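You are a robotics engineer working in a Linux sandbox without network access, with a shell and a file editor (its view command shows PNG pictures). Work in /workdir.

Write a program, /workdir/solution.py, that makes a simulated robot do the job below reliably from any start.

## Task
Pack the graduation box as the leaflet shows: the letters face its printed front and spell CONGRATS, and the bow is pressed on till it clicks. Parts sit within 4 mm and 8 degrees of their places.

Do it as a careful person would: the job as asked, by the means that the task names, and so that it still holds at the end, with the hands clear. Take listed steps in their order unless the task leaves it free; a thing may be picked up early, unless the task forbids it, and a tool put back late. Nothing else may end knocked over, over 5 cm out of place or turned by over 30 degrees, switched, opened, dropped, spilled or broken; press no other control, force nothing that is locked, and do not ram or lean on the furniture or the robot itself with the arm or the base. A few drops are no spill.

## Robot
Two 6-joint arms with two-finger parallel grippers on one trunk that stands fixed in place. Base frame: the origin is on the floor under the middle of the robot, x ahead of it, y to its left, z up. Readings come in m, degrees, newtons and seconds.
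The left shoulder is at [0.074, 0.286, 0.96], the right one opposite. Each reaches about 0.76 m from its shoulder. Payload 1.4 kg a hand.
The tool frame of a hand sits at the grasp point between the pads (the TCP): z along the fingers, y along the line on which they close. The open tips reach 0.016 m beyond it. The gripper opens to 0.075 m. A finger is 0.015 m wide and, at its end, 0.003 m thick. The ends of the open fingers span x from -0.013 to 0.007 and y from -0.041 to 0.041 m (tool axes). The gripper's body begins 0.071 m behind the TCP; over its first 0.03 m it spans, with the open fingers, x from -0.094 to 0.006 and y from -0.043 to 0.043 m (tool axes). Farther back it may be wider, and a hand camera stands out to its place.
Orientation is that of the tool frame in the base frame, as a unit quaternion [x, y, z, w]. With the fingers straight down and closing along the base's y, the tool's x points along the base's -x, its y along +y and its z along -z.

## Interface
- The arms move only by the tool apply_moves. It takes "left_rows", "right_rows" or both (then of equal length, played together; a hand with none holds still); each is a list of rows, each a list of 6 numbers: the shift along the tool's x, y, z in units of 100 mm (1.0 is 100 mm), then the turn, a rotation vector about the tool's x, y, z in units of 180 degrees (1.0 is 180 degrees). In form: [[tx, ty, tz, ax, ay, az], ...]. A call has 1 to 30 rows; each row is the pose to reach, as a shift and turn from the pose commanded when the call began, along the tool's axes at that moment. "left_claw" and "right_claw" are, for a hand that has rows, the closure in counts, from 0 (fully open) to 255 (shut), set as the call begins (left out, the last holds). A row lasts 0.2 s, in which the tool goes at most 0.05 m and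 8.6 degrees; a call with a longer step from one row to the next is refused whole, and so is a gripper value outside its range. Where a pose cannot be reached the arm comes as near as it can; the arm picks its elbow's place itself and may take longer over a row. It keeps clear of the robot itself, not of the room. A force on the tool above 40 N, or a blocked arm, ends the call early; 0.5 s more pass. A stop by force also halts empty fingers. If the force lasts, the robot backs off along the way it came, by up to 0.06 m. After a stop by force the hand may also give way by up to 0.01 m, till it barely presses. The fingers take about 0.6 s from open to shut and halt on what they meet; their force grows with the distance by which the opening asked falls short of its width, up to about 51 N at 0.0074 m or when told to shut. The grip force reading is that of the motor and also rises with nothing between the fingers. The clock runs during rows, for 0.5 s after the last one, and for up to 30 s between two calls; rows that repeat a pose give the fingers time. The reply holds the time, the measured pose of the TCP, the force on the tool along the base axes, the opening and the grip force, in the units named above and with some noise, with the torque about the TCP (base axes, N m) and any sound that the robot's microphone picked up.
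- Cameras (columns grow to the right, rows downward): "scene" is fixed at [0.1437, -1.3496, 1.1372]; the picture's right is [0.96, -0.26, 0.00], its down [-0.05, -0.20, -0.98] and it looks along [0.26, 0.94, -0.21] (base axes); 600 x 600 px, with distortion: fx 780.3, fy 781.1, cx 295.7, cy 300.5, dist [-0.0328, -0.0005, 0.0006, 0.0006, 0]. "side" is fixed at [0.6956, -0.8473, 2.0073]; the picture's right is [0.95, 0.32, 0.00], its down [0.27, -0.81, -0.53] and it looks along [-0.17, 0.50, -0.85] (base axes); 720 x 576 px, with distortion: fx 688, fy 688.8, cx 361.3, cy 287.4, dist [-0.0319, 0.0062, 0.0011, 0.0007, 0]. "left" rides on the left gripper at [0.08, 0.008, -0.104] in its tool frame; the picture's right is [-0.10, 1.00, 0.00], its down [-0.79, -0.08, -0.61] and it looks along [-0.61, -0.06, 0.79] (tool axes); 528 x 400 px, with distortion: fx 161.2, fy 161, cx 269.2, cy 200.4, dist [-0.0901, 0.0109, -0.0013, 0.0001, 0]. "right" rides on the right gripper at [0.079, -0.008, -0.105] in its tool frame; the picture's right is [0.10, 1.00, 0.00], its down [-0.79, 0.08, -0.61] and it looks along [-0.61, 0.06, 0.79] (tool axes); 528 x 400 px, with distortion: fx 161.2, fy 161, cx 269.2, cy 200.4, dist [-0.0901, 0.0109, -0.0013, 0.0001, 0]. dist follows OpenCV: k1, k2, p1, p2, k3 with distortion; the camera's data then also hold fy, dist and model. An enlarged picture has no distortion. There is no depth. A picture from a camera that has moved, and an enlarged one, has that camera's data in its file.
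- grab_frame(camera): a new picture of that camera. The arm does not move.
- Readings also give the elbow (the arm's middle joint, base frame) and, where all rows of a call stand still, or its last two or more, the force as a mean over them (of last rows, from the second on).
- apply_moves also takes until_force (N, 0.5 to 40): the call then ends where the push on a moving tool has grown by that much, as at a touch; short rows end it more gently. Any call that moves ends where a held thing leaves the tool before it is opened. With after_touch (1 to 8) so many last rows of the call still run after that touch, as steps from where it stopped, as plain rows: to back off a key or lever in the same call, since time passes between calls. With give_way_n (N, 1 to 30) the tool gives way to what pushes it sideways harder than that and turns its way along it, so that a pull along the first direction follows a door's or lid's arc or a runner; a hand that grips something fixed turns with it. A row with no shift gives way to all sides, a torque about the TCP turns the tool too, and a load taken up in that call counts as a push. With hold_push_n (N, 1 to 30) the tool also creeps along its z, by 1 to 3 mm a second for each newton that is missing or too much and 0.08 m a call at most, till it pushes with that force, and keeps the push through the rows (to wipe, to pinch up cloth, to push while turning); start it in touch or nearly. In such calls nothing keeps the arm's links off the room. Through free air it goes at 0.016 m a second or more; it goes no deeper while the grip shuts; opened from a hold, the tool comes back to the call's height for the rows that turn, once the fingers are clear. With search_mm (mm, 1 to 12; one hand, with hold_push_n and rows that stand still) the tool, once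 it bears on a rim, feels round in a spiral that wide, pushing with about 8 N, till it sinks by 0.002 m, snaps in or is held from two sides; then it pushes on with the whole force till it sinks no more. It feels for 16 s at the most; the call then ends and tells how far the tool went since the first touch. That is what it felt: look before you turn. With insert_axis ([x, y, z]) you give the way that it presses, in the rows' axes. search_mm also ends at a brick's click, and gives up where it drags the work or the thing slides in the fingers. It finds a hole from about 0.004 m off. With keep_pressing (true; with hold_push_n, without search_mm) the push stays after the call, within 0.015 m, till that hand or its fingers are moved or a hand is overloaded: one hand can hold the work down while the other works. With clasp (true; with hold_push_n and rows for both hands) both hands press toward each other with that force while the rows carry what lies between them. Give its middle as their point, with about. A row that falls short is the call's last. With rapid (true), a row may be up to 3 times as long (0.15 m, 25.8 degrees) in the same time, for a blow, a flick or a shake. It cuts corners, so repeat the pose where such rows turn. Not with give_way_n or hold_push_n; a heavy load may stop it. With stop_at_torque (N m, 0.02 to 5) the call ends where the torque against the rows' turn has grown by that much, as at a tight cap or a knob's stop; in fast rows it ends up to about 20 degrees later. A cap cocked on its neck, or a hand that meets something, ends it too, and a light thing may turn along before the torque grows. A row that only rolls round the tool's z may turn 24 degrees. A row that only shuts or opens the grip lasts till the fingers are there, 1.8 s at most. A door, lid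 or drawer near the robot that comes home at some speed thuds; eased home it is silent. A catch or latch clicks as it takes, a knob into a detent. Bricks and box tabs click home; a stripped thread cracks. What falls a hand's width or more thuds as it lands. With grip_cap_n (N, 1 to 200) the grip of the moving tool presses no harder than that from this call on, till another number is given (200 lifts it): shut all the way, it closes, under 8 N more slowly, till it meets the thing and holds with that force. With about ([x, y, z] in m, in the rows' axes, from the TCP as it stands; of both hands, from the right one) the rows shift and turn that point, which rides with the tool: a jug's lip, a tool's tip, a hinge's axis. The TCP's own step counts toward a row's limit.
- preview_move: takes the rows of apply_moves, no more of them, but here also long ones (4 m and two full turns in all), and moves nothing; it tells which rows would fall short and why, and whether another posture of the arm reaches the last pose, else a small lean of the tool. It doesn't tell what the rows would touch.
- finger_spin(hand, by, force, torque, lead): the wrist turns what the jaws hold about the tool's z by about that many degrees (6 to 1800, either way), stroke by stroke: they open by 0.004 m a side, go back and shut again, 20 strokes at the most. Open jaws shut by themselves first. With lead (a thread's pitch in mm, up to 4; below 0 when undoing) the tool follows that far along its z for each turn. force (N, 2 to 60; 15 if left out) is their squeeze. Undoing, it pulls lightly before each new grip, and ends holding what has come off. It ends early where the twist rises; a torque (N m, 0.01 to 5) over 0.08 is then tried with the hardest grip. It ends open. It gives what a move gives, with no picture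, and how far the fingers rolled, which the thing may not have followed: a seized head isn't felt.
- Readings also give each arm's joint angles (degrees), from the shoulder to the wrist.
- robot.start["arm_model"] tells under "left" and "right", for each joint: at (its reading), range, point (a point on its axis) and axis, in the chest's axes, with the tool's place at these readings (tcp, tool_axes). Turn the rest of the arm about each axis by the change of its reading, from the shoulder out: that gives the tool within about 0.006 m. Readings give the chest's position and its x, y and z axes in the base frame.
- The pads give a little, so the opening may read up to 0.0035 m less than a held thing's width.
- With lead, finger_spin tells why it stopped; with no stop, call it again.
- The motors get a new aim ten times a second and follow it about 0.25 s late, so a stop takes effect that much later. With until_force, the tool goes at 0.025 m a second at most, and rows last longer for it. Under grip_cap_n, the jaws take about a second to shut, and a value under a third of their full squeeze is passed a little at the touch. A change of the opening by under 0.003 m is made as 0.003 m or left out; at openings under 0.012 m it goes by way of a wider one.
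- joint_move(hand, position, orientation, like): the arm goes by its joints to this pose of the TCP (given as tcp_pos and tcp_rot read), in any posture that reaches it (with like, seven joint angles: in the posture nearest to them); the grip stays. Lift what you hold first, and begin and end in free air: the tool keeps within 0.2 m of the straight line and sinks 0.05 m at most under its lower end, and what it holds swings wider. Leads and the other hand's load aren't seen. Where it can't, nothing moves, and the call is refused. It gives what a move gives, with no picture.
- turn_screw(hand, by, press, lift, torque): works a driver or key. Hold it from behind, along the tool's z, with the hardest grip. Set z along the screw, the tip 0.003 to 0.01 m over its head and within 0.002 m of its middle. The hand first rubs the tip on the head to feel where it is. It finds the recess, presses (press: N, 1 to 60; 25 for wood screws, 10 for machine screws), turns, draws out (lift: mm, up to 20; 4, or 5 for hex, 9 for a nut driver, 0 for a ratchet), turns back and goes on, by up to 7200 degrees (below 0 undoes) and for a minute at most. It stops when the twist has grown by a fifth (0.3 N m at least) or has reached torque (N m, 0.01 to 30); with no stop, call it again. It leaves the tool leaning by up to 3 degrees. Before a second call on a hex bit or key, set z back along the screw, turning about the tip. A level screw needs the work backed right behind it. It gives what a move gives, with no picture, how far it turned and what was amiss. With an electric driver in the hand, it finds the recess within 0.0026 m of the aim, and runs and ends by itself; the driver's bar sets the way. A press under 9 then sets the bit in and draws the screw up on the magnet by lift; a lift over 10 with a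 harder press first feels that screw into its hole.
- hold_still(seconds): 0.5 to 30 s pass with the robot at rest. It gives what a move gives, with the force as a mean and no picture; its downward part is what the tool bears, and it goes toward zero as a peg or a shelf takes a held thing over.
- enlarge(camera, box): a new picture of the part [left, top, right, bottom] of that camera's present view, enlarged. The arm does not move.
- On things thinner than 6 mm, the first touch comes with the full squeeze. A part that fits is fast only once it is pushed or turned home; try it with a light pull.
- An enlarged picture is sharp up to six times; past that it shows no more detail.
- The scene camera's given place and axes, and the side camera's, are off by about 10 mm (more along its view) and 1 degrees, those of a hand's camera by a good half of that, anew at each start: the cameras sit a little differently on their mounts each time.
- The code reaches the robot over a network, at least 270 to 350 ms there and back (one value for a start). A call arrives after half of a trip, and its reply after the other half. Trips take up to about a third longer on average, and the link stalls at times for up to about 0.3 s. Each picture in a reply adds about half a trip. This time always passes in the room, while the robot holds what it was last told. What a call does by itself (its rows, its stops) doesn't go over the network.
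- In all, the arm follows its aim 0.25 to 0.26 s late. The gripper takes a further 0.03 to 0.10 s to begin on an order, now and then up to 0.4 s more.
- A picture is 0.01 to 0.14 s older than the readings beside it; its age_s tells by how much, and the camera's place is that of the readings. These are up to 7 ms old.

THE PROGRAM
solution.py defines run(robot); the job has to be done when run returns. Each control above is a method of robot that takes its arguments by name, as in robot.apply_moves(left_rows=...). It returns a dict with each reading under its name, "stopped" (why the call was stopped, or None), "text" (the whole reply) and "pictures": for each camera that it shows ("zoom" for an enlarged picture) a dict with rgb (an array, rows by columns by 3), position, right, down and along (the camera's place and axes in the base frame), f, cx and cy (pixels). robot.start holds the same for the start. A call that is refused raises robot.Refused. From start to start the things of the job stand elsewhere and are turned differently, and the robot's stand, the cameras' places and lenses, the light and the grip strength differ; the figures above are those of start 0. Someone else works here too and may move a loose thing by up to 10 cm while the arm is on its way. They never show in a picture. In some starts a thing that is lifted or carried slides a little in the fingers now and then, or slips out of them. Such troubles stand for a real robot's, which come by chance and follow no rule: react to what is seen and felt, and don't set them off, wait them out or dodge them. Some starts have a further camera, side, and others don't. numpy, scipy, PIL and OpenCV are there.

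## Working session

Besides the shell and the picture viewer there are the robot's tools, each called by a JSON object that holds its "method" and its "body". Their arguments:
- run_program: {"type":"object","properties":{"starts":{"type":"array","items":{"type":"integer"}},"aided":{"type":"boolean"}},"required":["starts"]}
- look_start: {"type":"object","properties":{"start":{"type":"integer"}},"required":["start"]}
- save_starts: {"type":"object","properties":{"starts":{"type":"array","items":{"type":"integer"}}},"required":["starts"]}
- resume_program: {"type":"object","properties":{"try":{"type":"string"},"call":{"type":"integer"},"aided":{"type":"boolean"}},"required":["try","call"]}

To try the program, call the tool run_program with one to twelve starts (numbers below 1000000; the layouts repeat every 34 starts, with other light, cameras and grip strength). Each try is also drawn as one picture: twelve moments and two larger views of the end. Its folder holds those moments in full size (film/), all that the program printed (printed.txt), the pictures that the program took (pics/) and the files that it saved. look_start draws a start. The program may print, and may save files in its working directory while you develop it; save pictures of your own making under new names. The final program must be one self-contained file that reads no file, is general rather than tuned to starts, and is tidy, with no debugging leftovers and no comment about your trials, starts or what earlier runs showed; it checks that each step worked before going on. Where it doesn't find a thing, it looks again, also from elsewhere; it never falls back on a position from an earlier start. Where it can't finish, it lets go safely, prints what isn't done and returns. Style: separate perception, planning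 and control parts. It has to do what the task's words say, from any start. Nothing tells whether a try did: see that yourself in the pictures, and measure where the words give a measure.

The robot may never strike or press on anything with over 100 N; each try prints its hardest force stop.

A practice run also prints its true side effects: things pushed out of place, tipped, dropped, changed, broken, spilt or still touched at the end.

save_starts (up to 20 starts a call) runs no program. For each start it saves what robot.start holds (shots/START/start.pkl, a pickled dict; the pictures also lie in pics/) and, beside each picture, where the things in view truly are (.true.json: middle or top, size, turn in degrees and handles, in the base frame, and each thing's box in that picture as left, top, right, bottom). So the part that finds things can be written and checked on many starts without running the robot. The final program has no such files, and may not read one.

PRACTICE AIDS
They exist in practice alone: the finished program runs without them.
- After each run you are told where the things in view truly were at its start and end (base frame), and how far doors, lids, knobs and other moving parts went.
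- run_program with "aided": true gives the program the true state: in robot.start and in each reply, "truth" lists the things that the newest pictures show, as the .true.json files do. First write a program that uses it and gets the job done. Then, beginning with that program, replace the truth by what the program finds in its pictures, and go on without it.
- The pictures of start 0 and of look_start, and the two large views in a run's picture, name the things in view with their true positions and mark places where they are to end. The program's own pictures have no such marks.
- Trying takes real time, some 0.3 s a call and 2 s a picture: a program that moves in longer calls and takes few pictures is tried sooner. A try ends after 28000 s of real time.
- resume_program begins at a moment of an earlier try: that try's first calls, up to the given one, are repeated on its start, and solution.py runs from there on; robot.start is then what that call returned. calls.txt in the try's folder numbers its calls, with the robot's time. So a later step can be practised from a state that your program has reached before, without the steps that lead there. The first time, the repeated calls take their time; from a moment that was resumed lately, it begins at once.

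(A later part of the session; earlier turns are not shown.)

```bash
cd /workdir && cat src/30_vision.py src/45_survey.py
```

```text
# ======================================================================================
# Perception: pictures, edges and the fitting of known shapes
# ======================================================================================

def sample(image, pixels):
    """Interpolated values at an array of pixel positions."""
    flat = np.asarray(pixels, np.float32).reshape(-1, 2)
    grid = np.resize(flat, (len(flat) // 256 + 1, 256, 2)) if len(flat) else np.zeros((1, 1, 2), np.float32)
    values = cv2.remap(image, grid, None, cv2.INTER_LINEAR, borderMode=cv2.BORDER_REPLICATE)
    return values.reshape((-1,) + image.shape[2:])[:len(flat)].reshape(pixels.shape[:-1] + image.shape[2:])


def likeness(rgb, wanted):
    """Falls as the mix of red, green and blue departs from the wanted one, whatever the brightness."""
    mix, wanted = ((colour + 0.01) / (colour + 0.01).sum(-1, keepdims=True) for colour in (rgb, np.array(wanted)))
    return -np.log(1 + length(mix - wanted) / (0.22 * length(wanted - 1 / 3)))


def hull(pixels):
    """Indices of the convex outline, in the order that has the outside on the right."""
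    return cv2.convexHull(np.asarray(pixels * 16, np.float32), clockwise=False, returnPoints=False).ravel()


def right_of(directions):
    return directions[..., ::-1] * [1, -1] / (length(directions)[..., None] + 1e-12)


def depth_in(polygon, points):
    """How far inside a convex polygon the points lie."""
    normals = right_of(np.roll(polygon, -1, 0) - polygon)
    return np.min(np.sum(polygon * normals, 1) - points @ normals.T, -1)


class View:
    """An undistorted picture of a hand camera, with colours relative to the table's white."""

    def __init__(self, picture, white, joints, lag, gap, model):
        self.rgb = cv2.GaussianBlur(np.minimum(picture["rgb"] / white, 255 / white.max()).astype(np.float32), (0, 0), 0.7)
        self.focal, self.centre = picture["f"], np.array([picture["cx"], picture["cy"]])
        self.size = np.array(self.rgb.shape[1::-1])
        self.joints, self.lag, self.gap, self.model = joints, lag, gap, model
        self.colours = {}
        self.locate()

    def locate(self):
        """Takes the camera's place from the arm's model as it now stands."""
        self.pose = self.model.camera(self.joints + self.model.play(self.lag))
        self.hand = self.pose @ inverse(self.model.camera_in_hand)

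    def project(self, points):
        local = (points - origin(self.pose)) @ self.pose[:3, :3]
        depth = np.maximum(local[..., 2], 0.005)
        return self.focal * local[..., :2] / depth[..., None] + self.centre, depth

    def colour(self, name):
        """For each pixel, how well it matches a named colour or a given (r, g, b)."""
        if name not in self.colours:
            self.colours[name] = (COLOURS[name](self.rgb) if name in COLOURS else likeness(self.rgb, name)).astype(np.float32)
        return self.colours[name]

    def contains(self, pixels):
        return np.all((pixels > 3) & (pixels < self.size - 4), -1)

    def mask(self, solids, grow):
        mask = np.zeros(self.rgb.shape[:2], np.uint8)
        for solid in solids:
            pixels = np.clip(self.project(solid)[0], -4000, 4000)
            cv2.fillConvexPoly(mask, np.round(pixels[hull(pixels)]).astype(np.int32), 1)
        return cv2.dilate(mask, np.ones((2 * grow + 1,) * 2, np.uint8))

    def shows(self, pixels):
        """Whether the pixels are in the picture and not taken up by the hand."""
        if "hand" not in self.colours:
            body = lattice([-0.1, 0.006], [-0.06, 0.06], [-0.042, -0.07])
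            solids = [carry(self.hand, solid) for solid in finger_solids(self.gap) + [body]]
            self.colours["hand"] = self.mask(solids, 2 + int(self.focal / 150)).astype(np.float32)
        return self.contains(pixels) & (sample(self.colours["hand"], pixels) < 0.5)


def silhouette(view, pose, solids, covers=(), spacing=4):
    """Points on the joint outline of convex solids, and the outward normals in the picture."""
    outlines = []
    for solid in list(solids) + list(covers):
        solid = part_above(solid, carry(inverse(view.pose) @ pose, solid)[:, 2] - 0.006)
        if len(solid) > 2:
            pixels, depth = view.project(carry(pose, solid))
            order = hull(pixels)
            outlines.append((solid[order], pixels[order], depth[order]))
    points, normals = [np.zeros((0, 3))], [np.zeros((0, 2))]
    for index, (corners, pixels, depth) in enumerate(outlines[:len(solids)]):
        sides = np.roll(pixels, -1, 0) - pixels
        ends = np.r_[0, np.cumsum(length(sides))]
        along = np.arange(spacing / 2, min(ends[-1], 20000), spacing)
        a = np.searchsorted(ends, along) - 1
        b = (a + 1) % len(corners)
        share = (along - ends[a]) / length(sides)[a]
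        spots = pixels[a] + share[:, None] * sides[a]
        keep = view.contains(spots)
        for other, outline in enumerate(outlines):
            if other != index:
                keep &= depth_in(outline[1], spots) < (0.0 if other > index else -0.05)
        share = share * depth[a] / (share * depth[a] + (1 - share) * depth[b])
        points.append((corners[a] + share[:, None] * (corners[b] - corners[a]))[keep])
        normals.append(right_of(sides[a])[keep])
    return np.concatenate(points), np.concatenate(normals)


def picture_normals(view, pose, points, tangents, outward):
    """Normals in the picture of curves in space, on the side to which the outward vectors point."""
    pixels = view.project(carry(pose, points))[0]
    normals = right_of(view.project(carry(pose, points + 0.1 * MM * tangents))[0] - pixels)
    side = np.sum((view.project(carry(pose, points + 0.1 * MM * outward))[0] - pixels) * normals, 1)
    return normals * np.where(side < 0, -1, 1)[:, None]


def find_edges(view, colour, pixels, normals, reach):
    """Along each normal, the place within reach (pixels) where the colour ends, and if there is one."""
    steps = np.arange(-np.ceil(reach) - 3, np.ceil(reach) + 4)
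    profile = sample(view.colour(colour), pixels[:, None] + steps[:, None] * normals[:, None])
    fall = (profile[:, :-6] + profile[:, 1:-5] + profile[:, 2:-4]
            - profile[:, 4:-2] - profile[:, 5:-1] - profile[:, 6:]) / 3
    fall = np.minimum(length(fall), 0.5 + 0.1 * length(fall)) if fall.ndim == 3 else fall
    best = np.argmax(fall - 0.25 * (steps[3:-3] / reach) ** 2, 1)
    offset = steps[3:-3][best]
    steps = np.arange(-3.5, 3.6, 0.5)
    colours = sample(view.rgb, pixels[:, None] + (offset[:, None] + steps)[..., None] * normals[:, None])
    contrast = colours[:, :3].mean(1) - colours[:, -3:].mean(1)
    slope = np.maximum(-np.diff(np.einsum("ntc,nc->nt", colours, contrast), axis=1), 0)
    slope = np.maximum(slope - 0.4 * slope.max(1, keepdims=True), 0) + 1e-12
    offset = offset + slope @ (steps[:-1] + 0.25) / slope.sum(1)
    return pixels + offset[:, None] * normals, fall[np.arange(len(best)), best] > 0.35


@dataclass
class Fit:
    """A pose, the share of the contour's points that lie on edges, and that share for its ends or its sides alone."""

    pose: np.ndarray
    information: np.ndarray
    support: float
    weakest: float
    points: int

    @property
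    def trust(self):
        """A long thing that has been shifted lengthways still fits well at its sides."""
        return min(self.support, self.weakest + 0.2)


def visible_contour(view, shape, pose, blockers):
    for points, normals, colour in shape.contour(view, pose):
        world = carry(pose, points)
        pixels = view.project(world)[0]
        keep = view.contains(pixels) if shape.is_hand else view.shows(pixels)
        for blocker in blockers:
            keep &= ~blocker.hides(origin(view.pose), world)
        if keep.any():
            yield points[keep], normals[keep], colour


def fit_shape(views, shape, pose, spread, reaches, blockers=(), prior=None):
    """Moves the shape onto the edges of the pictures.

    The spread is how far it may differ from the prior, in its own axes. Each of the reaches is
    one round, in which edges are looked for that far from the shape's contour.
    """
    prior = pose if prior is None else prior
    stiffness = np.diag(1 / np.square(spread))
    for reach in reaches:
        matches = []
        for view in views:
            for points, normals, colour in visible_contour(view, shape, pose, blockers):
                pixels, depth = view.project(carry(pose, points))
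                edges, found = find_edges(view, colour, pixels, normals, max(2.5, reach * view.focal / depth.mean()))
                matches.append((view, points, normals, edges, found))
        for _ in range(3):
            information, pull = np.zeros((6, 6)), stiffness @ unscrew(inverse(pose) @ prior)
            outward, close = np.zeros((0, 3)), np.zeros(0, bool)
            for view, points, normals, edges, found in matches:
                pixels, depth = view.project(carry(pose, points))
                zoom = view.focal / depth
                miss = np.sum((edges - pixels) * normals, 1)
                slope = np.c_[normals, -np.sum(normals * (pixels - view.centre), 1) / view.focal] * zoom[:, None]
                slope = slope @ view.pose[:3, :3].T @ pose[:3, :3]
                noise = 0.35 + zoom * reach / 6
                outward, close = np.r_[outward, slope], np.r_[close, found & (np.abs(miss) < 2 * noise)]
                slope = np.c_[slope, np.cross(points, slope)]
                weight = found * min(1, 40 / (found.sum() + 1)) / (noise ** 2 + miss ** 2)
                information += slope.T @ (weight[:, None] * slope)
                pull += slope.T @ (weight * miss)
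            pose = pose @ screw(np.linalg.solve(information + stiffness, pull))
    ends = np.abs(outward[:, 0]) > np.abs(outward[:, 1])
    weakest = min((close[part].sum() + 2) / (part.sum() + 2) for part in (ends, ~ends))
    return Fit(pose, information, close.sum() / max(len(close), 1), weakest, len(close))


def contrast(views, colour, marked, blank, poses):
    """For each pose, the colour's mean at the marked points less that at the blank ones."""
    means = []
    for points in (marked, blank):
        amount, count = 0.0, 0.2 * len(points)
        for view in views:
            pixels = view.project(carry(poses, points))[0]
            seen = view.shows(pixels)
            amount, count = amount + np.sum(seen * sample(view.colour(colour), pixels), -1), count + seen.sum(-1)
        means.append((amount, count - 0.2 * len(points), count))
    (on, on_count, on_full), (off, off_count, off_full) = means
    trust = np.minimum(on_count / on_full, off_count / off_full)
    return trust * (on / np.maximum(on_count, 1) - off / np.maximum(off_count, 1))


def climb(score, pose, reach, step, yaw_reach, yaw_step):
    """The pose nearby with the best score, from a coarse grid and a finer one."""
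    for spans in ((reach, step, yaw_reach, yaw_step), (step, step / 3, yaw_step, yaw_step / 3)):
        shifts, yaws = (np.arange(-span, span + by / 2, by) for span, by in (spans[:2], spans[2:]))
        x, y, yaw = lattice(shifts, shifts, yaws).T
        poses = pose @ upright(x, y, 0, yaw)
        pose = poses[np.argmax(score(poses))]
    return pose


PLAN_CELL = 3 * MM
PLAN_X, PLAN_Y = np.arange(0.1, 1.0, PLAN_CELL), np.arange(-0.8, 0.8, PLAN_CELL)


def plan_map(views, colour, height):
    """Where the views agree that the colour is at this height; one half where none shows anything."""
    points = lattice(PLAN_X, PLAN_Y, [height])
    layers = []
    for view in views:
        pixels = view.project(points)[0]
        ray = points - origin(view.pose)
        seen = view.shows(pixels) & (length(ray[:, :2]) < -1.9 * ray[:, 2])
        layers.append(np.where(seen, sample(view.colour(colour), pixels), np.nan))
    layers = np.sort(layers, 0)
    lowest = np.take_along_axis(layers, np.isfinite(layers).sum(0, keepdims=True) // 4, 0)
    return np.nan_to_num(lowest, nan=0.5).astype(np.float32).reshape(len(PLAN_X), len(PLAN_Y))


def candidates(views, shape, table, count=1, allowed=None):
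    """The places on the table where the shape's pattern shows best, as (score, pose)."""
    plan = plan_map(views, shape.plan_colour, table + shape.plan_height * shape.unit)
    reach = int(1.25 * shape.radius / PLAN_CELL) + 3
    x, y = np.mgrid[-reach:reach + 1, -reach:reach + 1] * PLAN_CELL / shape.unit
    scores = []
    for yaw in shape.plan_yaws:
        inside, outside = shape.pattern(x * np.cos(yaw) + y * np.sin(yaw), y * np.cos(yaw) - x * np.sin(yaw))
        scores.append(cv2.filter2D(plan, -1, (inside / inside.sum() - outside / outside.sum()).astype(np.float32)))
    score, which, spots = np.max(scores, 0).ravel(), np.argmax(scores, 0).ravel(), lattice(PLAN_X, PLAN_Y)
    if allowed:
        score[~allowed(spots)] = -1
    found = []
    for _ in range(count):
        best = np.argmax(score)
        found.append((float(score[best]), upright(*spots[best], table, shape.plan_yaws[which[best]])))
        score[length(spots - spots[best]) < 0.04] = -1
    return found


class Eye:
    """The camera on one hand."""

    WIDE = (100, 20, 440, 277)
    FINGERS = (180, 150, 360, 286)

    def __init__(self, robot, arm):
        self.robot, self.arm = robot, arm
        first = robot.start["pictures"][arm.side]
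        self.lens = first["f"], np.array([first["cx"], first["cy"]]), first["dist"]
        self.size = np.array(first["rgb"].shape[1::-1])
        self.mount = inverse(arm.reading) @ self.stated_pose(first)
        arm.model.mount = arm.model.camera_in_hand = self.mount
        self.tints, self.level = [], 180.0

    @staticmethod
    def stated_pose(picture):
        pose = shift(*picture["position"])
        pose[:3, :3] = Rotation.from_matrix(np.c_[picture["right"], picture["down"], picture["along"]]).as_matrix()
        return pose

    def look(self, box=WIDE):
        picture = self.robot.enlarge(camera=self.arm.side, box=[int(edge) for edge in box])["pictures"]["zoom"]
        joints = self.arm.model.backward(self.stated_pose(picture) @ inverse(self.mount))
        return View(picture, self.white(picture["rgb"]), joints, self.arm.lag, self.arm.gap, self.arm.model)

    def white(self, rgb):
        """The table's colour in this picture: the camera's tint at the picture's exposure."""
        pixels = cv2.resize(np.asarray(rgb, np.float32), None, fx=0.25, fy=0.25, interpolation=cv2.INTER_AREA).reshape(-1, 3)
        if len(self.tints) < 15:
            usable = pixels[pixels.max(1) < 245]
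            bright = np.median(usable[usable.min(1) >= np.percentile(usable.min(1), 70)], 0)
            self.tints.append(bright / bright.mean())
        tint = np.median(self.tints, 0)
        plain = pixels / tint
        plain = plain[(saturation(plain) < 0.05) & (plain.min(1) > 90)]
        if len(plain) > 0.03 * len(pixels):
            self.level = np.percentile(plain.mean(1), 65)
        return (tint * self.level).astype(np.float32)

    def look_at(self, points):
        """A picture that is filled by the points."""
        focal, centre, distortion = self.lens
        local = carry(inverse(self.arm.model.camera(self.arm.joints)), points)
        rays = np.clip(local[:, :2] / np.maximum(local[:, 2:], 0.01), -1.5, 1.5)
        radius = np.sum(rays ** 2, 1, keepdims=True)
        pixels = centre + focal * rays * (1 + distortion[0] * radius + distortion[1] * radius ** 2)
        low, high = pixels.min(0), pixels.max(0)
        half = self.size / 2 * np.clip(np.max((high - low) / self.size), 1 / 6, 0.68)
        middle = np.clip((low + high) / 2, half, self.size - half)
        return self.look(np.r_[middle - half, middle + half])


# ======================================================================================
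# Perception: what stands where
# ======================================================================================

@dataclass(eq=False)
class Thing:
    name: str
    shape: Shape
    pose: np.ndarray
    base: "Thing" = None
    is_askew: bool = False

    def __post_init__(self):
        self.level = self.pose[2, 3]

    @property
    def middle(self):
        return carry(self.pose, [0, 0, self.shape.height / 2])

    @property
    def bottom(self):
        """The lowest thing of the stack that it belongs to."""
        return self.base.bottom if self.base else self

    def hides(self, camera, points):
        return self.shape.hides(carry(inverse(self.pose), camera), carry(inverse(self.pose), points))

    def distance(self, points):
        """From each point to the thing; negative inside it and under it."""
        x, y, z = np.moveaxis(carry(inverse(self.pose), points), -1, 0)
        nearest = np.inf
        for middle_x, middle_y, half_x, half_y, rounding, top in self.shape.columns:
            beside = corner_distance(np.abs(x - middle_x) - half_x, np.abs(y - middle_y) - half_y) - rounding
            nearest = np.minimum(nearest, corner_distance(beside, z - top))
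        return nearest

    def beside(self, spots):
        """From each spot of the table to the thing's footprint."""
        return self.distance(np.concatenate([spots[..., :2], np.full(spots.shape[:-1] + (1,), -1.0)], -1))


def corner_distance(first, second):
    return np.hypot(np.maximum(first, 0), np.maximum(second, 0)) + np.minimum(np.maximum(first, second), 0)


def best_views(views, point, radius, count):
    """The views that show the point largest and from the steepest angle."""
    def merit(view):
        ray = origin(view.pose) - point
        return view.focal / length(ray) * (max(ray[2], 0) / length(ray)) ** 1.5

    showing = [view for view in views if view.shows(view.project(point + circle(radius, 0))[0]).all()]
    return sorted(showing, key=merit, reverse=True)[:count]


def narrowing(reach):
    return np.r_[reach, np.geomspace(reach, MM, 6)]


def colours_at(views, points):
    return np.concatenate([np.zeros((0, 3))] + [sample(view.rgb, view.project(points)[0]) for view in views])


def clear_of(things, margin):
    return lambda spots: np.min([thing.beside(spots) for thing in things], 0) > margin


def table_outline(views, table, things):
    """The convex outline of the plain surface round the things."""
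    plain = (plan_map(views, "table", table) > 0.7).astype(np.uint8)
    patches = cv2.connectedComponents(cv2.morphologyEx(plain, cv2.MORPH_OPEN, np.ones((9, 9), np.uint8)))[1].ravel()
    spots = lattice(PLAN_X, PLAN_Y)
    spots = spots[(patches > 0) & np.isin(patches, patches[~clear_of(things, 0.02)(spots)])]
    return spots[hull(spots * 1000)]


class Scene:
    """All parts of the kit. The cakes are listed in no order, the picks in the order of their letters."""

    def __init__(self, views, box, scale, chest):
        self.table, self.scale = box[2, 3], scale
        self.things = []
        self.box = self.add("box", Box(scale), box)
        self.insert = self.find("insert", Insert(scale), views)
        self.rack = self.find("rack", Rack(scale), views)
        self.lid = self.find("lid", Lid(scale), views)
        self.leaflet = self.find_leaflet(views)
        self.outline = table_outline(views, self.table, self.things)
        self.cakes, self.bow = self.find_round_things(views)
        self.picks = self.find_picks(views)
        self.add("stand", Stand(), shift(*chest))
        self.box.shape.plan_colour, self.rack.shape = "not table", BareRack(scale)

    def add(self, *description):
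        self.things.append(Thing(*description))
        return self.things[-1]

    def move(self, thing, pose):
        """Notes a new pose of the thing, and of all that stands on it."""
        for other in self.things:
            if other.base is thing:
                other.level += pose[2, 3] - thing.pose[2, 3]
                self.move(other, pose @ inverse(thing.pose) @ other.pose)
        thing.pose = pose

    def others(self, *things):
        return [thing for thing in self.things if thing not in things]

    def blockers(self, thing):
        """What may hide a part of the thing."""
        return [other for other in self.others(thing) if other.beside(thing.middle) < thing.shape.radius + 0.1]

    def measure(self, thing, views, reach, rise=2.5 * MM):
        """Fits a thing that stands within reach of where it is thought to be."""
        prior, wobble = upright(*origin(thing.pose)[:2], thing.level, heading(thing.pose)), thing.shape.wobble
        if thing.is_askew:
            prior, wobble, rise = thing.pose, 10 * DEG, reach
        guess = thing.shape.settle(views, thing.pose, reach)
        spread = [reach, reach, rise, wobble, wobble, 10 * DEG]
        return fit_shape(views, thing.shape, guess, spread, narrowing(reach), self.blockers(thing), prior)

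    def accept(self, thing, fit):
        self.move(thing, fit.pose if thing.is_askew else thing.shape.levelled(fit.pose))

    def measure_held(self, thing, view):
        """Fits a thing in the fingers, and tells whether it has slid there, as it has if that fits clearly better."""
        def fit(pose, reach):
            found = fit_shape([view], shape, squash @ pose, [reach] * 3 + [reach / 0.04] * 3, narrowing(reach), self.blockers(thing))
            return replace(found, pose=inverse(squash) @ found.pose)

        def merit(found):
            return found.support - length(origin(found.pose @ inverse(thing.pose) @ pad) - origin(pad)) / 0.06

        shape, pad = thing.shape, view.hand @ shift(*PAD)
        share = min(1, (view.gap + 0.8 * MM) / (shape.grip.width * shape.unit)) if shape.is_springy else 1
        squash = pad @ np.diag([1, share, 1, 1]) @ inverse(pad)
        first = fit(thing.pose, 2 * MM)
        if first.support > shape.sure_support:
            return first, False
        slides = lattice([-5, 0, 5], [0, -5, -10], [-10, 10]), lattice([0], [0], [-45, -32, -20, -5, 5, 20, 32, 45])
        x, z, angle = (np.concatenate(slides) * [MM, MM, DEG]).T
        slid = max((fit(pose, 4 * MM) for pose in shift(z=z) @ pad @ shift(x) @ turn(Y, angle) @ inverse(pad) @ thing.pose), key=merit)
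        return (slid, True) if merit(slid) > merit(first) + 0.4 * (1 - shape.sure_support) else (first, False)

    def find(self, name, shape, views):
        score, pose = candidates(views, shape, self.table, 1, clear_of(self.things, 0.04))[0]
        if score < shape.least_score:
            raise Trouble(f"the {name} was not found")
        return self.add(name, shape, pose)

    def landmark(self, thing):
        """The part by which the thing's stack is found best."""
        return self.lid if self.lid.bottom is thing.bottom else thing.bottom

    def move_stack(self, thing, pose):
        self.move(thing.bottom, pose @ inverse(thing.pose) @ thing.bottom.pose)

    def guesses(self, thing, view):
        """Where a lost thing may be."""
        others = [other for other in self.others(thing.bottom) if not other.base and other.pose[2, 3] < self.table + 0.01]
        clear = clear_of(others, -1 if thing.shape.snug else 0.012)
        found = candidates([view], thing.shape, thing.level, 3, lambda spots: clear(spots) & (depth_in(self.outline, spots) > 0))
        return [alike(pose, thing.pose) for score, pose in found if score > 0.2]

    def confirm(self, thing, pose, view):
        """Whether the thing is at about that pose, which is then noted."""
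        last, rim = thing.pose, carry(pose, thing.shape.footprint)
        thing.is_askew = thing.shape.snug and not thing.base and not clear_of(self.others(thing), 0)(rim).all()
        self.move_stack(thing, pose)
        fit = self.measure(thing, [view], 14 * MM)
        note("again", thing, [view], fit)
        if fit.points < 30 or fit.trust < thing.shape.least_support:
            self.move_stack(thing, last)
            return False
        self.move_stack(thing, thing.shape.levelled(fit.pose))
        self.accept(thing, fit)
        return True

    def find_leaflet(self, views):
        def score(poses):
            return shape.pictures(views, poses) * clear_of(self.things, -0.02)(carry(poses, shape.footprint)).all(-1)

        shape, behind = Leaflet(self.scale), upright(*origin(self.box.pose) + [0.25, 0, 0], -np.pi / 2)
        pose = climb(score, behind, 0.18, 0.015, 18 * DEG, 6 * DEG)
        if score(pose) < shape.least_score:
            raise Trouble("the leaflet was not found")
        return self.add("leaflet", shape, pose)

    def round_things(self, views, allowed, count):
        """Candidates for cakes and the bow: their score, how plainly icing shows, their colour and their pose."""
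        cake, found = Cake(self.scale), []
        for score, pose in candidates(views, cake, self.table, count, allowed):
            best = best_views(views, carry(pose, [0, 0, 0.03]), 0.022, 1)
            if best and score > cake.least_score:
                settled = cake.settle(best, pose)
                icing = cake.icing(best, settled)
                crumb = np.median(colours_at(best, carry(settled, cake.spokes(np.pi / 8))), 0)
                found.append((score, icing, crumb, settled, pose))
        return found

    def find_round_things(self, views):
        clear = clear_of(self.things, 0.012)
        found = self.round_things(views, lambda spots: clear(spots) & (depth_in(self.outline, spots) > 0.01), 30)
        found.sort(key=lambda entry: -entry[1])
        golden = [entry for entry in found if entry[0] > 0.65 and COLOURS["gold"](entry[2]) > 0.9][-1:]
        iced = [entry for entry in found if golden and entry is not golden[0] and entry[1] > Cake.LEAST_ICING][:len(FLAVOURS)]
        if len(iced) < len(FLAVOURS):
            raise Trouble("a cake or the bow was not found")
        misses = length(np.array([entry[2] for entry in iced])[:, None] - [CRUMBS[flavour] for flavour in FLAVOURS])
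        cakes = [self.add(FLAVOURS[j] + " cake", Cake(self.scale), iced[i][3]) for i, j in zip(*linear_sum_assignment(misses))]
        bow, pose = Bow(self.scale), golden[0][4]
        return cakes, self.add("bow", bow, bow.settle(best_views(views, carry(pose, [0, 0, 0.03]), 0.022, 1), pose))

    def find_picks(self, views):
        unit = self.rack.shape.unit
        poses = self.rack.pose @ shift(*Rack.HOLES.T * unit, Rack.FLOOR * unit)
        disc = lattice(np.arange(-12, 13, 2), np.arange(-6, 7, 2), Pick.MIDDLE + np.arange(0, 15, 2)) * unit
        colours = []
        for pose in poses:
            pixels = colours_at(best_views(views, carry(pose, disc.mean(0)), 0.008, 2), carry(pose, disc))
            if not len(pixels):
                raise Trouble("a letter pick was not found")
            colours.append(np.median(pixels[vivid(pixels) >= np.percentile(vivid(pixels), 85)], 0))
        order = linear_sum_assignment(wrap(LETTER_HUES[:, None] - hue(np.array(colours))) ** 2)[1]
        return [self.add("pick " + letter, Pick(self.scale, letter, tuple(colours[i])), poses[i], self.rack) for letter, i in zip(LETTERS, order)]
```

```bash
cd /workdir && cat src/50_planning.py src/55_moves.py src/60_control.py
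```

```text
# ======================================================================================
# Planning
# ======================================================================================

def viewing_poses(model, target, table, count):
    """Poses that look at the target from as different joint angles as possible, in a short tour."""
    distance, tilt, swing, roll = lattice([0.24, 0.3, 0.36], np.arange(0, 50, 10) * DEG,
                                          np.arange(-45, 46, 15) * DEG, np.array([-25, 0, 25]) * DEG).T
    poses = tool_pose(np.zeros(3), model.azimuth(target) + swing, tilt) @ turn(Z, roll)
    aim = origin(model.camera_in_hand) + distance[:, None] * [-0.17, 0, 0.985]
    poses[:, :3, 3] = target - np.einsum("nij,nj->ni", poses[:, :3, :3], aim)
    cameras = origin(poses @ model.camera_in_hand)
    good = (model.margin(poses) > 3 * DEG) & (origin(poses)[:, 2] > table + 0.15) & (cameras[:, 2] > table + 0.18)
    good &= (origin(poses)[:, 0] < target[0] + 0.02) & (length(origin(poses)[:, :2] - model.base[:2]) > 0.27)
    poses = poses[good & (model.joints(poses, 2)[:, 2] > 32 * DEG)]
    joints = model.joints(poses) * [2, 1, 1, 1, 1, 0.5]
    chosen = [np.argmin(length(joints - joints.mean(0)))]
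    while len(chosen) < count:
        chosen.append(np.argmax(length(joints[:, None] - joints[chosen]).min(1)))
    tour = [chosen.pop(0)]
    while chosen:
        tour.append(chosen.pop(np.argmin(length(joints[chosen] - joints[tour[-1]]))))
    return poses[tour]


def radial_pose(model, outward, radius, height, tilt):
    """A pose in the arm's own plane; the angle counts from straight ahead towards the arm's side."""
    azimuth = -model.sign * outward * DEG
    point = model.base + [radius * np.cos(azimuth), radius * np.sin(azimuth), height]
    return tool_pose(point, azimuth, tilt * DEG)


PARKING = (35, 0.3, 0.03, 5)
FIRST_LOOKS = [(0.0, 0.0), (0.06, 0.0), (0.0, 0.12), (0.0, -0.12), (-0.08, 0.0)]
SEARCH = [(0.0, 0.0), (0.0, 0.1), (0.0, -0.1), (-0.1, 0.0), (0.08, 0.0)]
SURVEY = {"left": [(-0.08, -0.03), (-0.12, 0.2), (0.1, 0.16), (0.1, 0.42), (-0.12, 0.46)],
          "right": [(0.06, -0.02), (-0.12, -0.12), (0.12, -0.36), (-0.1, -0.42), (-0.18, -0.28)]}


def overview_pose(model, target, distance=0.38):
    """The pose from which the target is seen best: steeply, clear of the fingers, from about that far."""
    radius, height, tilt = lattice(np.arange(0.26, 0.56, 0.02), np.arange(0.17, 0.38, 0.02), np.arange(-10, 41, 4) * DEG).T
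    azimuth = model.azimuth(target)
    points = np.c_[model.base[:2] + radius[:, None] * [np.cos(azimuth), np.sin(azimuth)], target[2] + height]
    poses = tool_pose(points, azimuth, tilt)
    cameras = poses @ model.camera_in_hand
    rays, seen = target - origin(cameras), carry(inverse(cameras), target)
    cost = (length(rays[:, :2]) / rays[:, 2]) ** 2 + 4 * (length(rays) / distance - 1) ** 2
    cost += 6 * (np.arctan2(seen[:, 1], seen[:, 2]) + 28 * DEG) ** 2
    allowed = (model.margin(poses) > 0) & (length(points[:, :2] - model.base[:2]) < max(0.3, length(target[:2] - model.base[:2]) - 0.05))
    return poses[np.argmin(np.where(allowed, cost, np.inf))]


# ======================================================================================
# Planning: grasps, moves and paths
# ======================================================================================

HOVER = 0.04
PRESSING_FORCES = range(4, 32, 3)
TILTS = np.r_[np.arange(4, 53, 4), 54, 56, 58, 62, 66] * DEG


def twists(shape):
    return turn(Z, np.arange(shape.symmetry) * 2 * np.pi / shape.symmetry)


def grasps(shape):
    """The hand's poses in the part's frame, for each turn of its symmetry and each way to hold it."""
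    grip = shape.grip
    x, y, azimuth, _ = np.repeat(grip.spots, len(TILTS), 0).T
    hands = tool_pose(np.c_[x, y, 0 * x] * shape.unit, azimuth, np.resize(TILTS, len(x))) @ shift(*-PAD)
    hands[:, 2, 3] += np.maximum(grip.height * shape.unit, grip.floor * shape.unit - carry(hands, TIP)[:, 2])
    return twists(shape)[:, None] @ hands


def opening(shape):
    return min(FULL_GAP, shape.grip.width * shape.unit + 2 * shape.grip.slack * MM)


def letting_go(shape):
    return opening(shape) - 6 * MM


def awkwardness(model, hands):
    """How badly the arm stands at these poses; infinite out of reach."""
    joints = model.joints(hands, 2)
    margin = np.minimum(joints - JOINT_LOW, JOINT_HIGH - joints).min(-1)
    radial = model.azimuth(origin(hands))
    swing = np.abs(wrap(np.arctan2(-hands[..., 0, 1], hands[..., 1, 1]) - radial))
    cost = ((np.pi - lean(hands)) / (40 * DEG)) ** 2 + (swing / (60 * DEG)) ** 2 + 2 * ramp(margin, 8 * DEG, 0) ** 2
    cost += 5 * ramp(joints[..., 2], 80 * DEG, JOINT_LOW[2]) ** 2 + 3 * ramp(model.sign * radial, 55 * DEG, 85 * DEG)
    return np.where((margin > 0) & (swing < 85 * DEG) & (np.abs(radial) < 85 * DEG), cost, np.inf)


def crowding(hands, gap, obstacles, table):
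    """How close the hand comes to things at these poses; infinite where it would touch them."""
    centres, radii = hand_balls(gap)
    points = carry(hands, centres)
    near = [thing for thing in obstacles if length(origin(hands) - thing.middle).min(initial=1) < thing.shape.radius + 0.2]
    gaps = np.array([(distance - radii).min(-1) for distance in [points[..., 2] - table] + [thing.distance(points) for thing in near]])
    return np.where(gaps.min(0) > MM, np.sum(4 * ramp(gaps, 10 * MM, 0) ** 3, 0), np.inf)


@dataclass
class Seat:
    """A part's place: a point of its base, how deep it goes in there, and the thing that it lines up with."""

    base: Thing
    point: np.ndarray
    depth: float
    guide: Thing

    @classmethod
    def on_table(cls, pose):
        spot = Thing("table", None, pose)
        return cls(spot, np.zeros(3), 0.01, spot)

    @property
    def pose(self):
        return upright(*carry(self.base.pose, self.point), heading(self.guide.pose))

    def holds(self, thing):
        miss = inverse(self.pose) @ thing.pose
        turned = thing.shape.symmetry <= 2 and abs(wrap(heading(miss), np.pi)) > 6 * DEG or lean(miss) > 2.5 * DEG
        return length(origin(miss)[:2]) < 4.5 * MM + thing.shape.wobble * thing.shape.pivot * MM and abs(miss[2, 3]) < 4 * MM and not turned


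@dataclass
class Move:
    """The arm that is to move a thing, and the pose of its hand in the thing's frame."""

    side: str
    grasp: np.ndarray
    cost: float


class Planner:
    def __init__(self, scene, models):
        self.scene, self.models = scene, models

    def hand_costs(self, side, hands, gap, thing):
        model = self.models[side]
        cost = awkwardness(model, hands) + 0.2 * awkwardness(model, shift(z=0.6 * HOVER) @ hands)
        within = np.isfinite(cost)
        cost[within] += crowding(hands[within], gap, self.scene.others(thing), self.scene.table)
        return cost

    def costs(self, thing, pose, gap):
        """For each arm, each turn and each grasp, the cost of having the thing at that pose."""
        hands = pose @ grasps(thing.shape)
        clear = Thing(thing.name, thing.shape, pose).distance(carry(hands[0], CAMERA)) > CAMERA_RADIUS + 4 * MM
        own = np.where(clear, np.repeat(thing.shape.grip.spots, len(TILTS), 0)[:, 3], np.inf)
        return np.array([own + self.hand_costs(side, hands, gap, thing) for side in self.models])

    def taking(self, thing, pose):
        shape = thing.shape
        return self.costs(thing, pose, opening(shape)) + np.resize(shape.grip.turn_costs, shape.symmetry)[:, None]

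    def putting(self, thing, pose):
        costs = self.costs(thing, pose, letting_go(thing.shape))
        return costs + thing.shape.snug * 12 * ramp(np.resize(TILTS, costs.shape[-1]), 36 * DEG, 56 * DEG)

    def cheapest(self, thing, costs):
        arm, twist, style = np.unravel_index(np.argmin(costs), costs.shape)
        return Move(list(self.models)[arm], grasps(thing.shape)[twist, style], costs.min())

    def best_move(self, thing, taking, putting):
        return self.cheapest(thing, taking + putting.min(1, keepdims=True))

    def transfer(self, thing, goal):
        return self.best_move(thing, self.taking(thing, thing.pose), self.putting(thing, goal))

    def drag(self, thing, goal):
        """A move along the table that keeps one grasp all the way."""
        return self.cheapest(thing, np.mean([self.taking(thing, pose) for pose in slide(thing.pose, goal, 4)], 0))

    def attitude(self, side, thing, hold, goal):
        """How to turn and tip a thing at its goal, as it lies in the hand, so that the arm stands well."""
        axis = np.r_[inverse(hold)[:2, 1], 0]
        shares = np.linspace(-1, 1, 5)
        attitudes = twists(thing.shape)[:, None] @ screw(np.outer(shares * thing.shape.most_lean, np.r_[0, 0, 0, axis]))
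        cost = self.hand_costs(side, goal @ attitudes @ inverse(hold), letting_go(thing.shape), thing) + 3 * np.abs(shares)
        return attitudes[np.unravel_index(np.argmin(cost), cost.shape)] if np.isfinite(cost.min()) else None

    def pressing(self, thing):
        """The arm that is to press on top of the thing with shut fingers, and the pose of its hand."""
        top, choices = carry(thing.pose, [0, 0, thing.shape.height]), []
        for side, model in self.models.items():
            hands = tool_pose(top, model.azimuth(top), TILTS) @ shift(*-TIP)
            choices += zip(self.hand_costs(side, hands, 0, thing), itertools.repeat(side), hands)
        return min(choices, key=lambda choice: choice[0])[1:]

    def room(self, shape, poses, obstacles):
        """At each pose, the least distance from the part's footprint to the table's edge and to the obstacles."""
        rims = carry(poses, shape.footprint)
        edge = depth_in(self.scene.outline, rims[..., :2])
        return np.min([edge] + [thing.beside(rims) for thing in obstacles], 0).min(-1)

    def free_places(self, thing, reserved=(), count=24):
        """Places to set the thing down, those first that are handy for an arm and near to it."""
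        yaws = [0] if thing.shape.symmetry > 2 else np.arange(0, 180, 30) * DEG
        x, y, yaw = lattice(np.arange(0.25, 0.7, 0.03), np.arange(-0.66, 0.67, 0.03), yaws).T
        poses = upright(x, y, self.scene.table, yaw)
        room = self.room(thing.shape, poses, self.scene.others(thing) + list(reserved))
        handy = np.min([np.abs(length(np.c_[x, y] - model.base[:2]) - 0.38) for model in self.models.values()], 0)
        order = np.argsort(handy + 0.3 * apart(poses, thing.pose) - 2 * np.minimum(room, 0.05))
        return poses[order[room[order] > 0.02][:count]]

    def stopover(self, thing, goal=None, reserved=()):
        """The best place to set the thing down on its way to the goal, the move there, and the cost of both moves."""
        taking = self.taking(thing, thing.pose)
        putting = np.zeros(taking.shape) if goal is None else self.putting(thing, goal)
        best = None, None, np.inf
        for place in self.free_places(thing, reserved):
            there = self.taking(thing, place)
            move = self.best_move(thing, taking, there)
            cost = move.cost + self.best_move(thing, there, putting).cost
            if cost < best[2]:
                best = place, move, cost
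        return best

    def tow(self, insert, goal):
        """How to draw the insert nearer with shut fingers in a hole: the arm, the hand's path and where it ends."""
        side = min(self.models, key=lambda side: length(self.models[side].base - insert.middle))
        model, putting, best = self.models[side], self.putting(insert, goal), (np.inf, None, None)
        holes = carry(insert.pose, np.c_[SLOTS, np.full(len(SLOTS), 3)] * insert.shape.unit)
        swings, tilts = np.meshgrid(np.array([-20, 0, 20]) * DEG, TILTS, indexing="ij")
        for hole, slant in itertools.product(holes[np.argsort(length(holes - model.base))[:4]], np.arange(-60, 61, 20) * DEG):
            way = -turn(Z, model.azimuth(hole) + slant)[:3, 0]
            tips = hole + np.arange(0, 0.17, 0.02)[:, None] * way
            hands = tool_pose(tips[:, None, None], model.azimuth(tips)[:, None, None] + swings, tilts) @ shift(*-TIP)
            costs = self.hand_costs(side, hands, 0, insert)
            for count, pose in enumerate(trail(insert.pose, tips + 0.022 * way, 0.012), 2):
                worst = costs[:count].min(2).max(0)
                if not np.isfinite(worst.min()) or self.room(insert.shape, pose, self.scene.others(insert)) < 0:
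                    break
                taking = self.taking(insert, pose)
                cost = 0.5 * worst.min() + min(taking.min(), 15) + min(self.best_move(insert, taking, putting).cost, 12)
                cost += 20 * max(length(origin(pose) - model.base), 0.6)
                if cost < best[0]:
                    chosen = np.argmin(worst)
                    best = cost, hands[np.arange(count), chosen, costs[:count, chosen].argmin(1)], pose
        if best[1] is None:
            raise Trouble("the insert is out of reach")
        return side, *best[1:]

    def swept(self, thing, goal):
        return [Thing(thing.name, thing.shape, pose) for pose in slide(thing.pose, goal, 7)]

    def in_the_way(self, thing, goal):
        swept = self.swept(thing, goal)
        return [other for other in self.scene.cakes + [self.scene.bow]
                if min(part.beside(other.middle) for part in swept) < other.shape.radius + 0.02]

    def packing_cost(self, poses):
        """How awkward the corner slots are to fill, with the box at each of these poses."""
        scene, cost = self.scene, 0
        for side, shape, height in (("left", scene.cakes[0].shape, 4), ("right", scene.picks[0].shape, 20)):
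            hands = grasps(shape)[::max(1, shape.symmetry // 8)].reshape(-1, 4, 4)
            for x, y in (SLOTS[0], SLOTS[3], SLOTS[4], SLOTS[7]):
                slots = poses @ shift(x * shape.unit, y * shape.unit, height * shape.unit)
                cost = cost + np.minimum(awkwardness(self.models[side], slots[:, None] @ hands).min(1), 12)
        return cost

    def packing_places(self):
        """Places for the box, the best first: handy for both arms, with little to clear away."""
        scene, box = self.scene, self.scene.box
        x, y, yaw = lattice(np.arange(-0.2, 0.01, 0.02), np.arange(-0.09, 0.1, 0.03), np.arange(-20, 31, 10) * DEG).T
        poses = upright(*(origin(box.pose) + np.c_[x, y, 0 * x]).T, heading(box.pose) + yaw)
        fixed = [scene.rack, scene.insert, scene.lid]
        room = np.min([self.room(box.shape, pose, fixed) for pose in slide(box.pose, poses, 5)[1:]], 0)
        poses = np.r_[[box.pose], poses[room > 0.02]]
        cost = self.packing_cost(poses) + 4 * (np.arange(len(poses)) > 0)
        cost += [1.0 * len(self.in_the_way(box, pose)) for pose in poses]
        return poses[np.argsort(cost)], np.sort(cost)


def slide(first, last, count):
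    """Poses from one upright pose to another."""
    share = np.linspace(0, 1, count).reshape((-1,) + (1,) * (np.ndim(last) - 2))
    points = origin(first) + share[..., None] * (origin(last) - origin(first))
    return upright(*np.moveaxis(points, -1, 0), heading(first) + share * wrap(heading(last) - heading(first)))


def trail(pose, hooks, play, gyration=0.085):
    """The poses of a flat thing that a hook with some play draws along a line of points."""
    point = carry(inverse(pose), hooks[0])
    for hook in hooks[1:] - play * unit_length(hooks[1] - hooks[0]):
        lever = np.cross([0, 0, 1], carry(pose, point) - origin(pose)) / gyration
        step = np.linalg.solve(np.eye(3) + np.outer(lever, lever), hook - carry(pose, point))
        pose = upright(*origin(pose) + step, heading(pose) + lever @ step / gyration)
        yield pose


def blend(first, last, shares=np.linspace(0, 1, 16)):
    """Poses along the straight line from one to the other."""
    poses = first @ screw(shares[:, None] * unscrew(inverse(first) @ last))
    poses[:, :3, 3] = origin(first) + shares[:, None] * (origin(last) - origin(first))
    return poses


def swing(model, first, last, dip):
    """Poses from one to the other that go round the arm's base, drawn in by the dip at half way."""
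    time = np.linspace(0, 1, 32)
    shares = time - (dip > 0) * 0.9 * np.sin(2 * np.pi * time) / (2 * np.pi)
    planes = shift(*model.base) @ turn(Z, np.interp(shares, [0, 1], model.azimuth(origin(np.array([first, last])))))
    local = blend(inverse(planes[0]) @ first, inverse(planes[-1]) @ last, shares)
    local[:, 0, 3] -= np.clip(local[:, 0, 3] - 0.3, 0, dip * np.sin(np.pi * time))
    return planes @ local


def bent(joints, least):
    """Draws the hand towards the shoulder as far as is needed to keep the elbow bent."""
    return joints + np.maximum(least - joints[..., 2:3], 0) * [0, -0.49, 1, -0.51, 0, 0]


def within_reach(model, poses, least_bend):
    return model.forward(bent(model.backward(poses), least_bend))


def route(scene, model, first, last, gap, load=None):
    """The way up and the way across, as low as is safe with that load and high without one."""
    centres, radii = hand_balls(gap)
    if load:
        centres = np.r_[centres, carry(inverse(first) @ load.pose, load.shape.footprint)]
        radii = np.r_[radii, np.full(len(centres) - len(radii), 5 * MM + 0.15 * load.shape.radius)]
    bends = np.clip(model.backward(np.array([first, last]))[:, 2], 30 * DEG, 45 * DEG)
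    lowest, ways = max(first[2, 3], last[2, 3], 0 if load else scene.table + 0.135), []
    for height in lowest + np.arange(0, 0.17, 0.015):
        up, down = (within_reach(model, blend(end, shift(z=height - end[2, 3]) @ end), bend) for end, bend in zip((first, last), bends))
        for dip in (0, 0.06, 0.12):
            across = within_reach(model, swing(model, up[-1], down[-1], dip), np.linspace(*bends, 32)[:, None])
            points = carry(across, centres)
            room = min((thing.distance(points) - radii).min() - thing.shape.berth for thing in scene.others(load))
            if room > 0:
                return up, across
            ways.append((room, up, across))
    return max(ways, key=lambda way: way[0])[1:]


# ======================================================================================
# Control
# ======================================================================================

class Friction:
    """How far a joint's command has to run ahead of the joint, refined from every free move."""

    def __init__(self):
        self.learned = np.zeros((2, 6))
        self.count = np.zeros((2, 6))

    @staticmethod
    def lag(joints, direction):
        band = np.array([0.3, 0.45 + 0.12 * abs(gravity_load(joints)[0]), 1.1, 1.3, 1.05, 1.05]) * DEG
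        return np.array([0, -0.3, -0.3, 0, 0, 0]) * DEG + direction * band

    def lead(self, joints, direction):
        back, forth = self.learned
        return self.lag(joints, direction) + (forth + back) / 2 + direction * (forth - back) / 2

    def learn(self, direction, miss):
        for joint in np.flatnonzero(direction):
            index = (int(direction[joint] > 0), joint)
            self.count[index] += 1
            self.learned[index] += np.clip(miss[joint], -DEG, DEG) * max(1 / (self.count[index] + 1), 0.15)


class Arm:
    """Moves one arm along paths of joint angles and works its gripper."""

    EASING = np.array([0, 0.6, 0.7, 0.6, 0, 0])
    STIFFNESS = np.array([80, 80, 80, 10, 10, 10])

    def __init__(self, robot, side):
        self.robot, self.side = robot, side
        self.model = Kinematics(side, robot.start["chest position"])
        self.friction, self.sounds = Friction(), ""
        self.note(robot.start)
        self.command, self.weight = self.motors.copy(), 0.0
        self.lag, self.miss, self.trim = np.zeros((3, 6))

    def note(self, reply):
        self.reply = reply
        self.reading = shift(*reply[self.side + "_tcp_pos"])
        self.reading[:3, :3] = Rotation.from_quat(reply[self.side + "_tcp_rot"]).as_matrix()
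        self.motors = self.model.backward(self.reading)
        self.gap = reply[self.side + "_finger_gap"]
        self.sounds += str(reply.get("heard") or "")

    @property
    def clicked(self):
        """Whether a click was heard since the last grip."""
        return "snap" in self.sounds or "click" in self.sounds

    @property
    def joints(self):
        return self.motors + self.model.play(self.lag)

    @property
    def pose(self):
        return self.model.hand(self.joints)

    def strides(self, first, second, metres, angle):
        """How many steps of that size lie between two sets of joint angles."""
        poses = self.model.forward(np.linspace(first, second, 9))
        steps = unscrew(inverse(poses[:-1]) @ poses[1:])
        return 8 * max(length(steps[:, :3]).max() / metres, length(steps[:, 3:]).max() / angle)

    def send(self, commands, **options):
        """Plays joint commands as rows. Returns why the robot stopped early, if it did."""
        rows = [self.command]
        for command in np.clip(commands, JOINT_LOW - 2 * DEG, JOINT_HIGH + 2 * DEG):
            count = int(self.strides(rows[-1], command, 0.046, 8 * DEG)) + 1
            rows += list(np.linspace(rows[-1], command, count + 1)[1:])
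        for start in range(1, len(rows), 30):
            chunk = np.array(rows[start:start + 30])
            steps = unscrew(inverse(self.model.forward(self.command)) @ self.model.forward(chunk))
            options[self.side + "_rows"] = (steps / ([0.1] * 3 + [np.pi] * 3)).tolist()
            self.note(self.robot.apply_moves(**options))
            short = next((key for key in self.reply if "out of reach" in key), None)
            if self.reply["stopped"] or short:
                self.lag = self.friction.lag(self.motors, 0)
                self.command, self.weight = self.motors + self.lag, max(self.weight, 0.0)
                if short:
                    self.anchor()
                return self.reply["stopped"] or short
            self.command = chunk[-1]
        return None

    def anchor(self):
        """States the present command outright: rows are relative, and a stop of either arm resets the commands."""
        self.trim = np.zeros(6)
        pose = self.model.forward(self.command)
        try:
            self.note(self.robot.joint_move(hand=self.side, position=origin(pose).tolist(),
                                            orientation=Rotation.from_matrix(pose[:3, :3]).as_quat().tolist(),
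                                            like=np.insert(self.command / DEG, 2, 0).tolist()))
        except self.robot.Refused:
            pass

    def follow(self, path, free=True, **options):
        """Drives the joints through the path, each command leading its joint by the friction."""
        easing = self.EASING * (self.friction.lag(self.joints, 0) - self.lag)
        commands, previous = [], self.joints
        direction, run = np.zeros(6), np.zeros(6)
        for joints in path:
            step = joints - previous
            moving = np.abs(step) > 1e-5
            run = np.where(moving & (np.sign(step) != direction), 0, run) + np.abs(step)
            direction = np.where(moving, np.sign(step), direction)
            lag = np.where(direction, self.friction.lag(joints, direction), self.lag + easing)
            leading = joints - self.model.play(lag) + self.friction.lead(joints, direction) + self.trim
            if self.weight:
                leading -= self.weight * self.sag(joints)
            commands.append(np.where(direction, leading, self.command + easing))
            previous = joints
        self.lag = lag
        stopped = self.send(commands + commands[-1:], **options)
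        if free and not stopped:
            self.miss = path[-1] - self.joints
            self.friction.learn(direction * (run > 1.5 * DEG), self.miss)
        return stopped

    def aim_off(self):
        """Allows for the last free move's miss, till the arm travels on."""
        self.trim = np.clip(self.trim + 0.7 * self.miss, -2 * DEG, 2 * DEG)

    def paced(self, waypoints, stride):
        """Rows from here through the joint angles that start and end gently."""
        waypoints = np.r_[[self.joints], np.clip(bent(np.array(waypoints), JOINT_LOW[2]), JOINT_LOW - 2 * DEG, JOINT_HIGH + 2 * DEG)]
        ends = np.cumsum([0] + [self.strides(a, b, stride, 6 * DEG) for a, b in zip(waypoints, waypoints[1:])])
        share = np.linspace(0, 1, int(1.4 * ends[-1]) + 3)[1:]
        share -= 0.7 * np.sin(2 * np.pi * share) / (2 * np.pi)
        return np.array([np.interp(share * ends[-1], ends, angles) for angles in waypoints.T]).T

    def travel(self, pose, stride=0.035, **options):
        return self.follow(self.paced([self.model.joints(pose)], stride), **options)

    def glide(self, poses, stride, **options):
        """Follows the poses, of which the first is about the present one."""
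        joints = self.model.joints(poses)
        joints += (self.joints - joints[0]) * np.linspace(1, 0, len(joints))[:, None]
        return self.follow(self.paced(joints[1:], stride), **options)

    def rest(self):
        """Takes the lead off the joints, which would otherwise creep on."""
        self.follow([self.joints], free=False)

    def sag(self, joints):
        """How far each joint gives way to one newton of weight at the fingertips."""
        return -self.model.jacobian(joints, TIP)[2] / self.STIFFNESS

    def bear(self, weight, rows=1):
        """Sets the commands against a weight in the hand. A negative one makes it press straight down."""
        last = self.command - (weight - self.weight) * self.sag(self.joints)
        self.weight = weight
        return self.send(list(np.linspace(self.command, last, rows + 1)[1:]) + [last] * 2)

    def jaws(self, gap):
        return {self.side + "_claw": int(np.clip(round(255 * (1 - gap / FULL_GAP)), 0, 255))}

    def open_to(self, gap):
        self.send([self.command] * 2, **self.jaws(gap))

    def grip(self, force, gap=0.0):
        self.sounds = ""
        self.send([self.command] * 2, grip_cap_n=force, **self.jaws(gap))

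    def feels_load(self):
        """Whether the fingers press on something; a light touch shows only in the mean of several readings."""
        return np.mean([self.robot.hold_still(seconds=0.5)[self.side + "_gripper_force"] for _ in range(4)]) > 0.3
```

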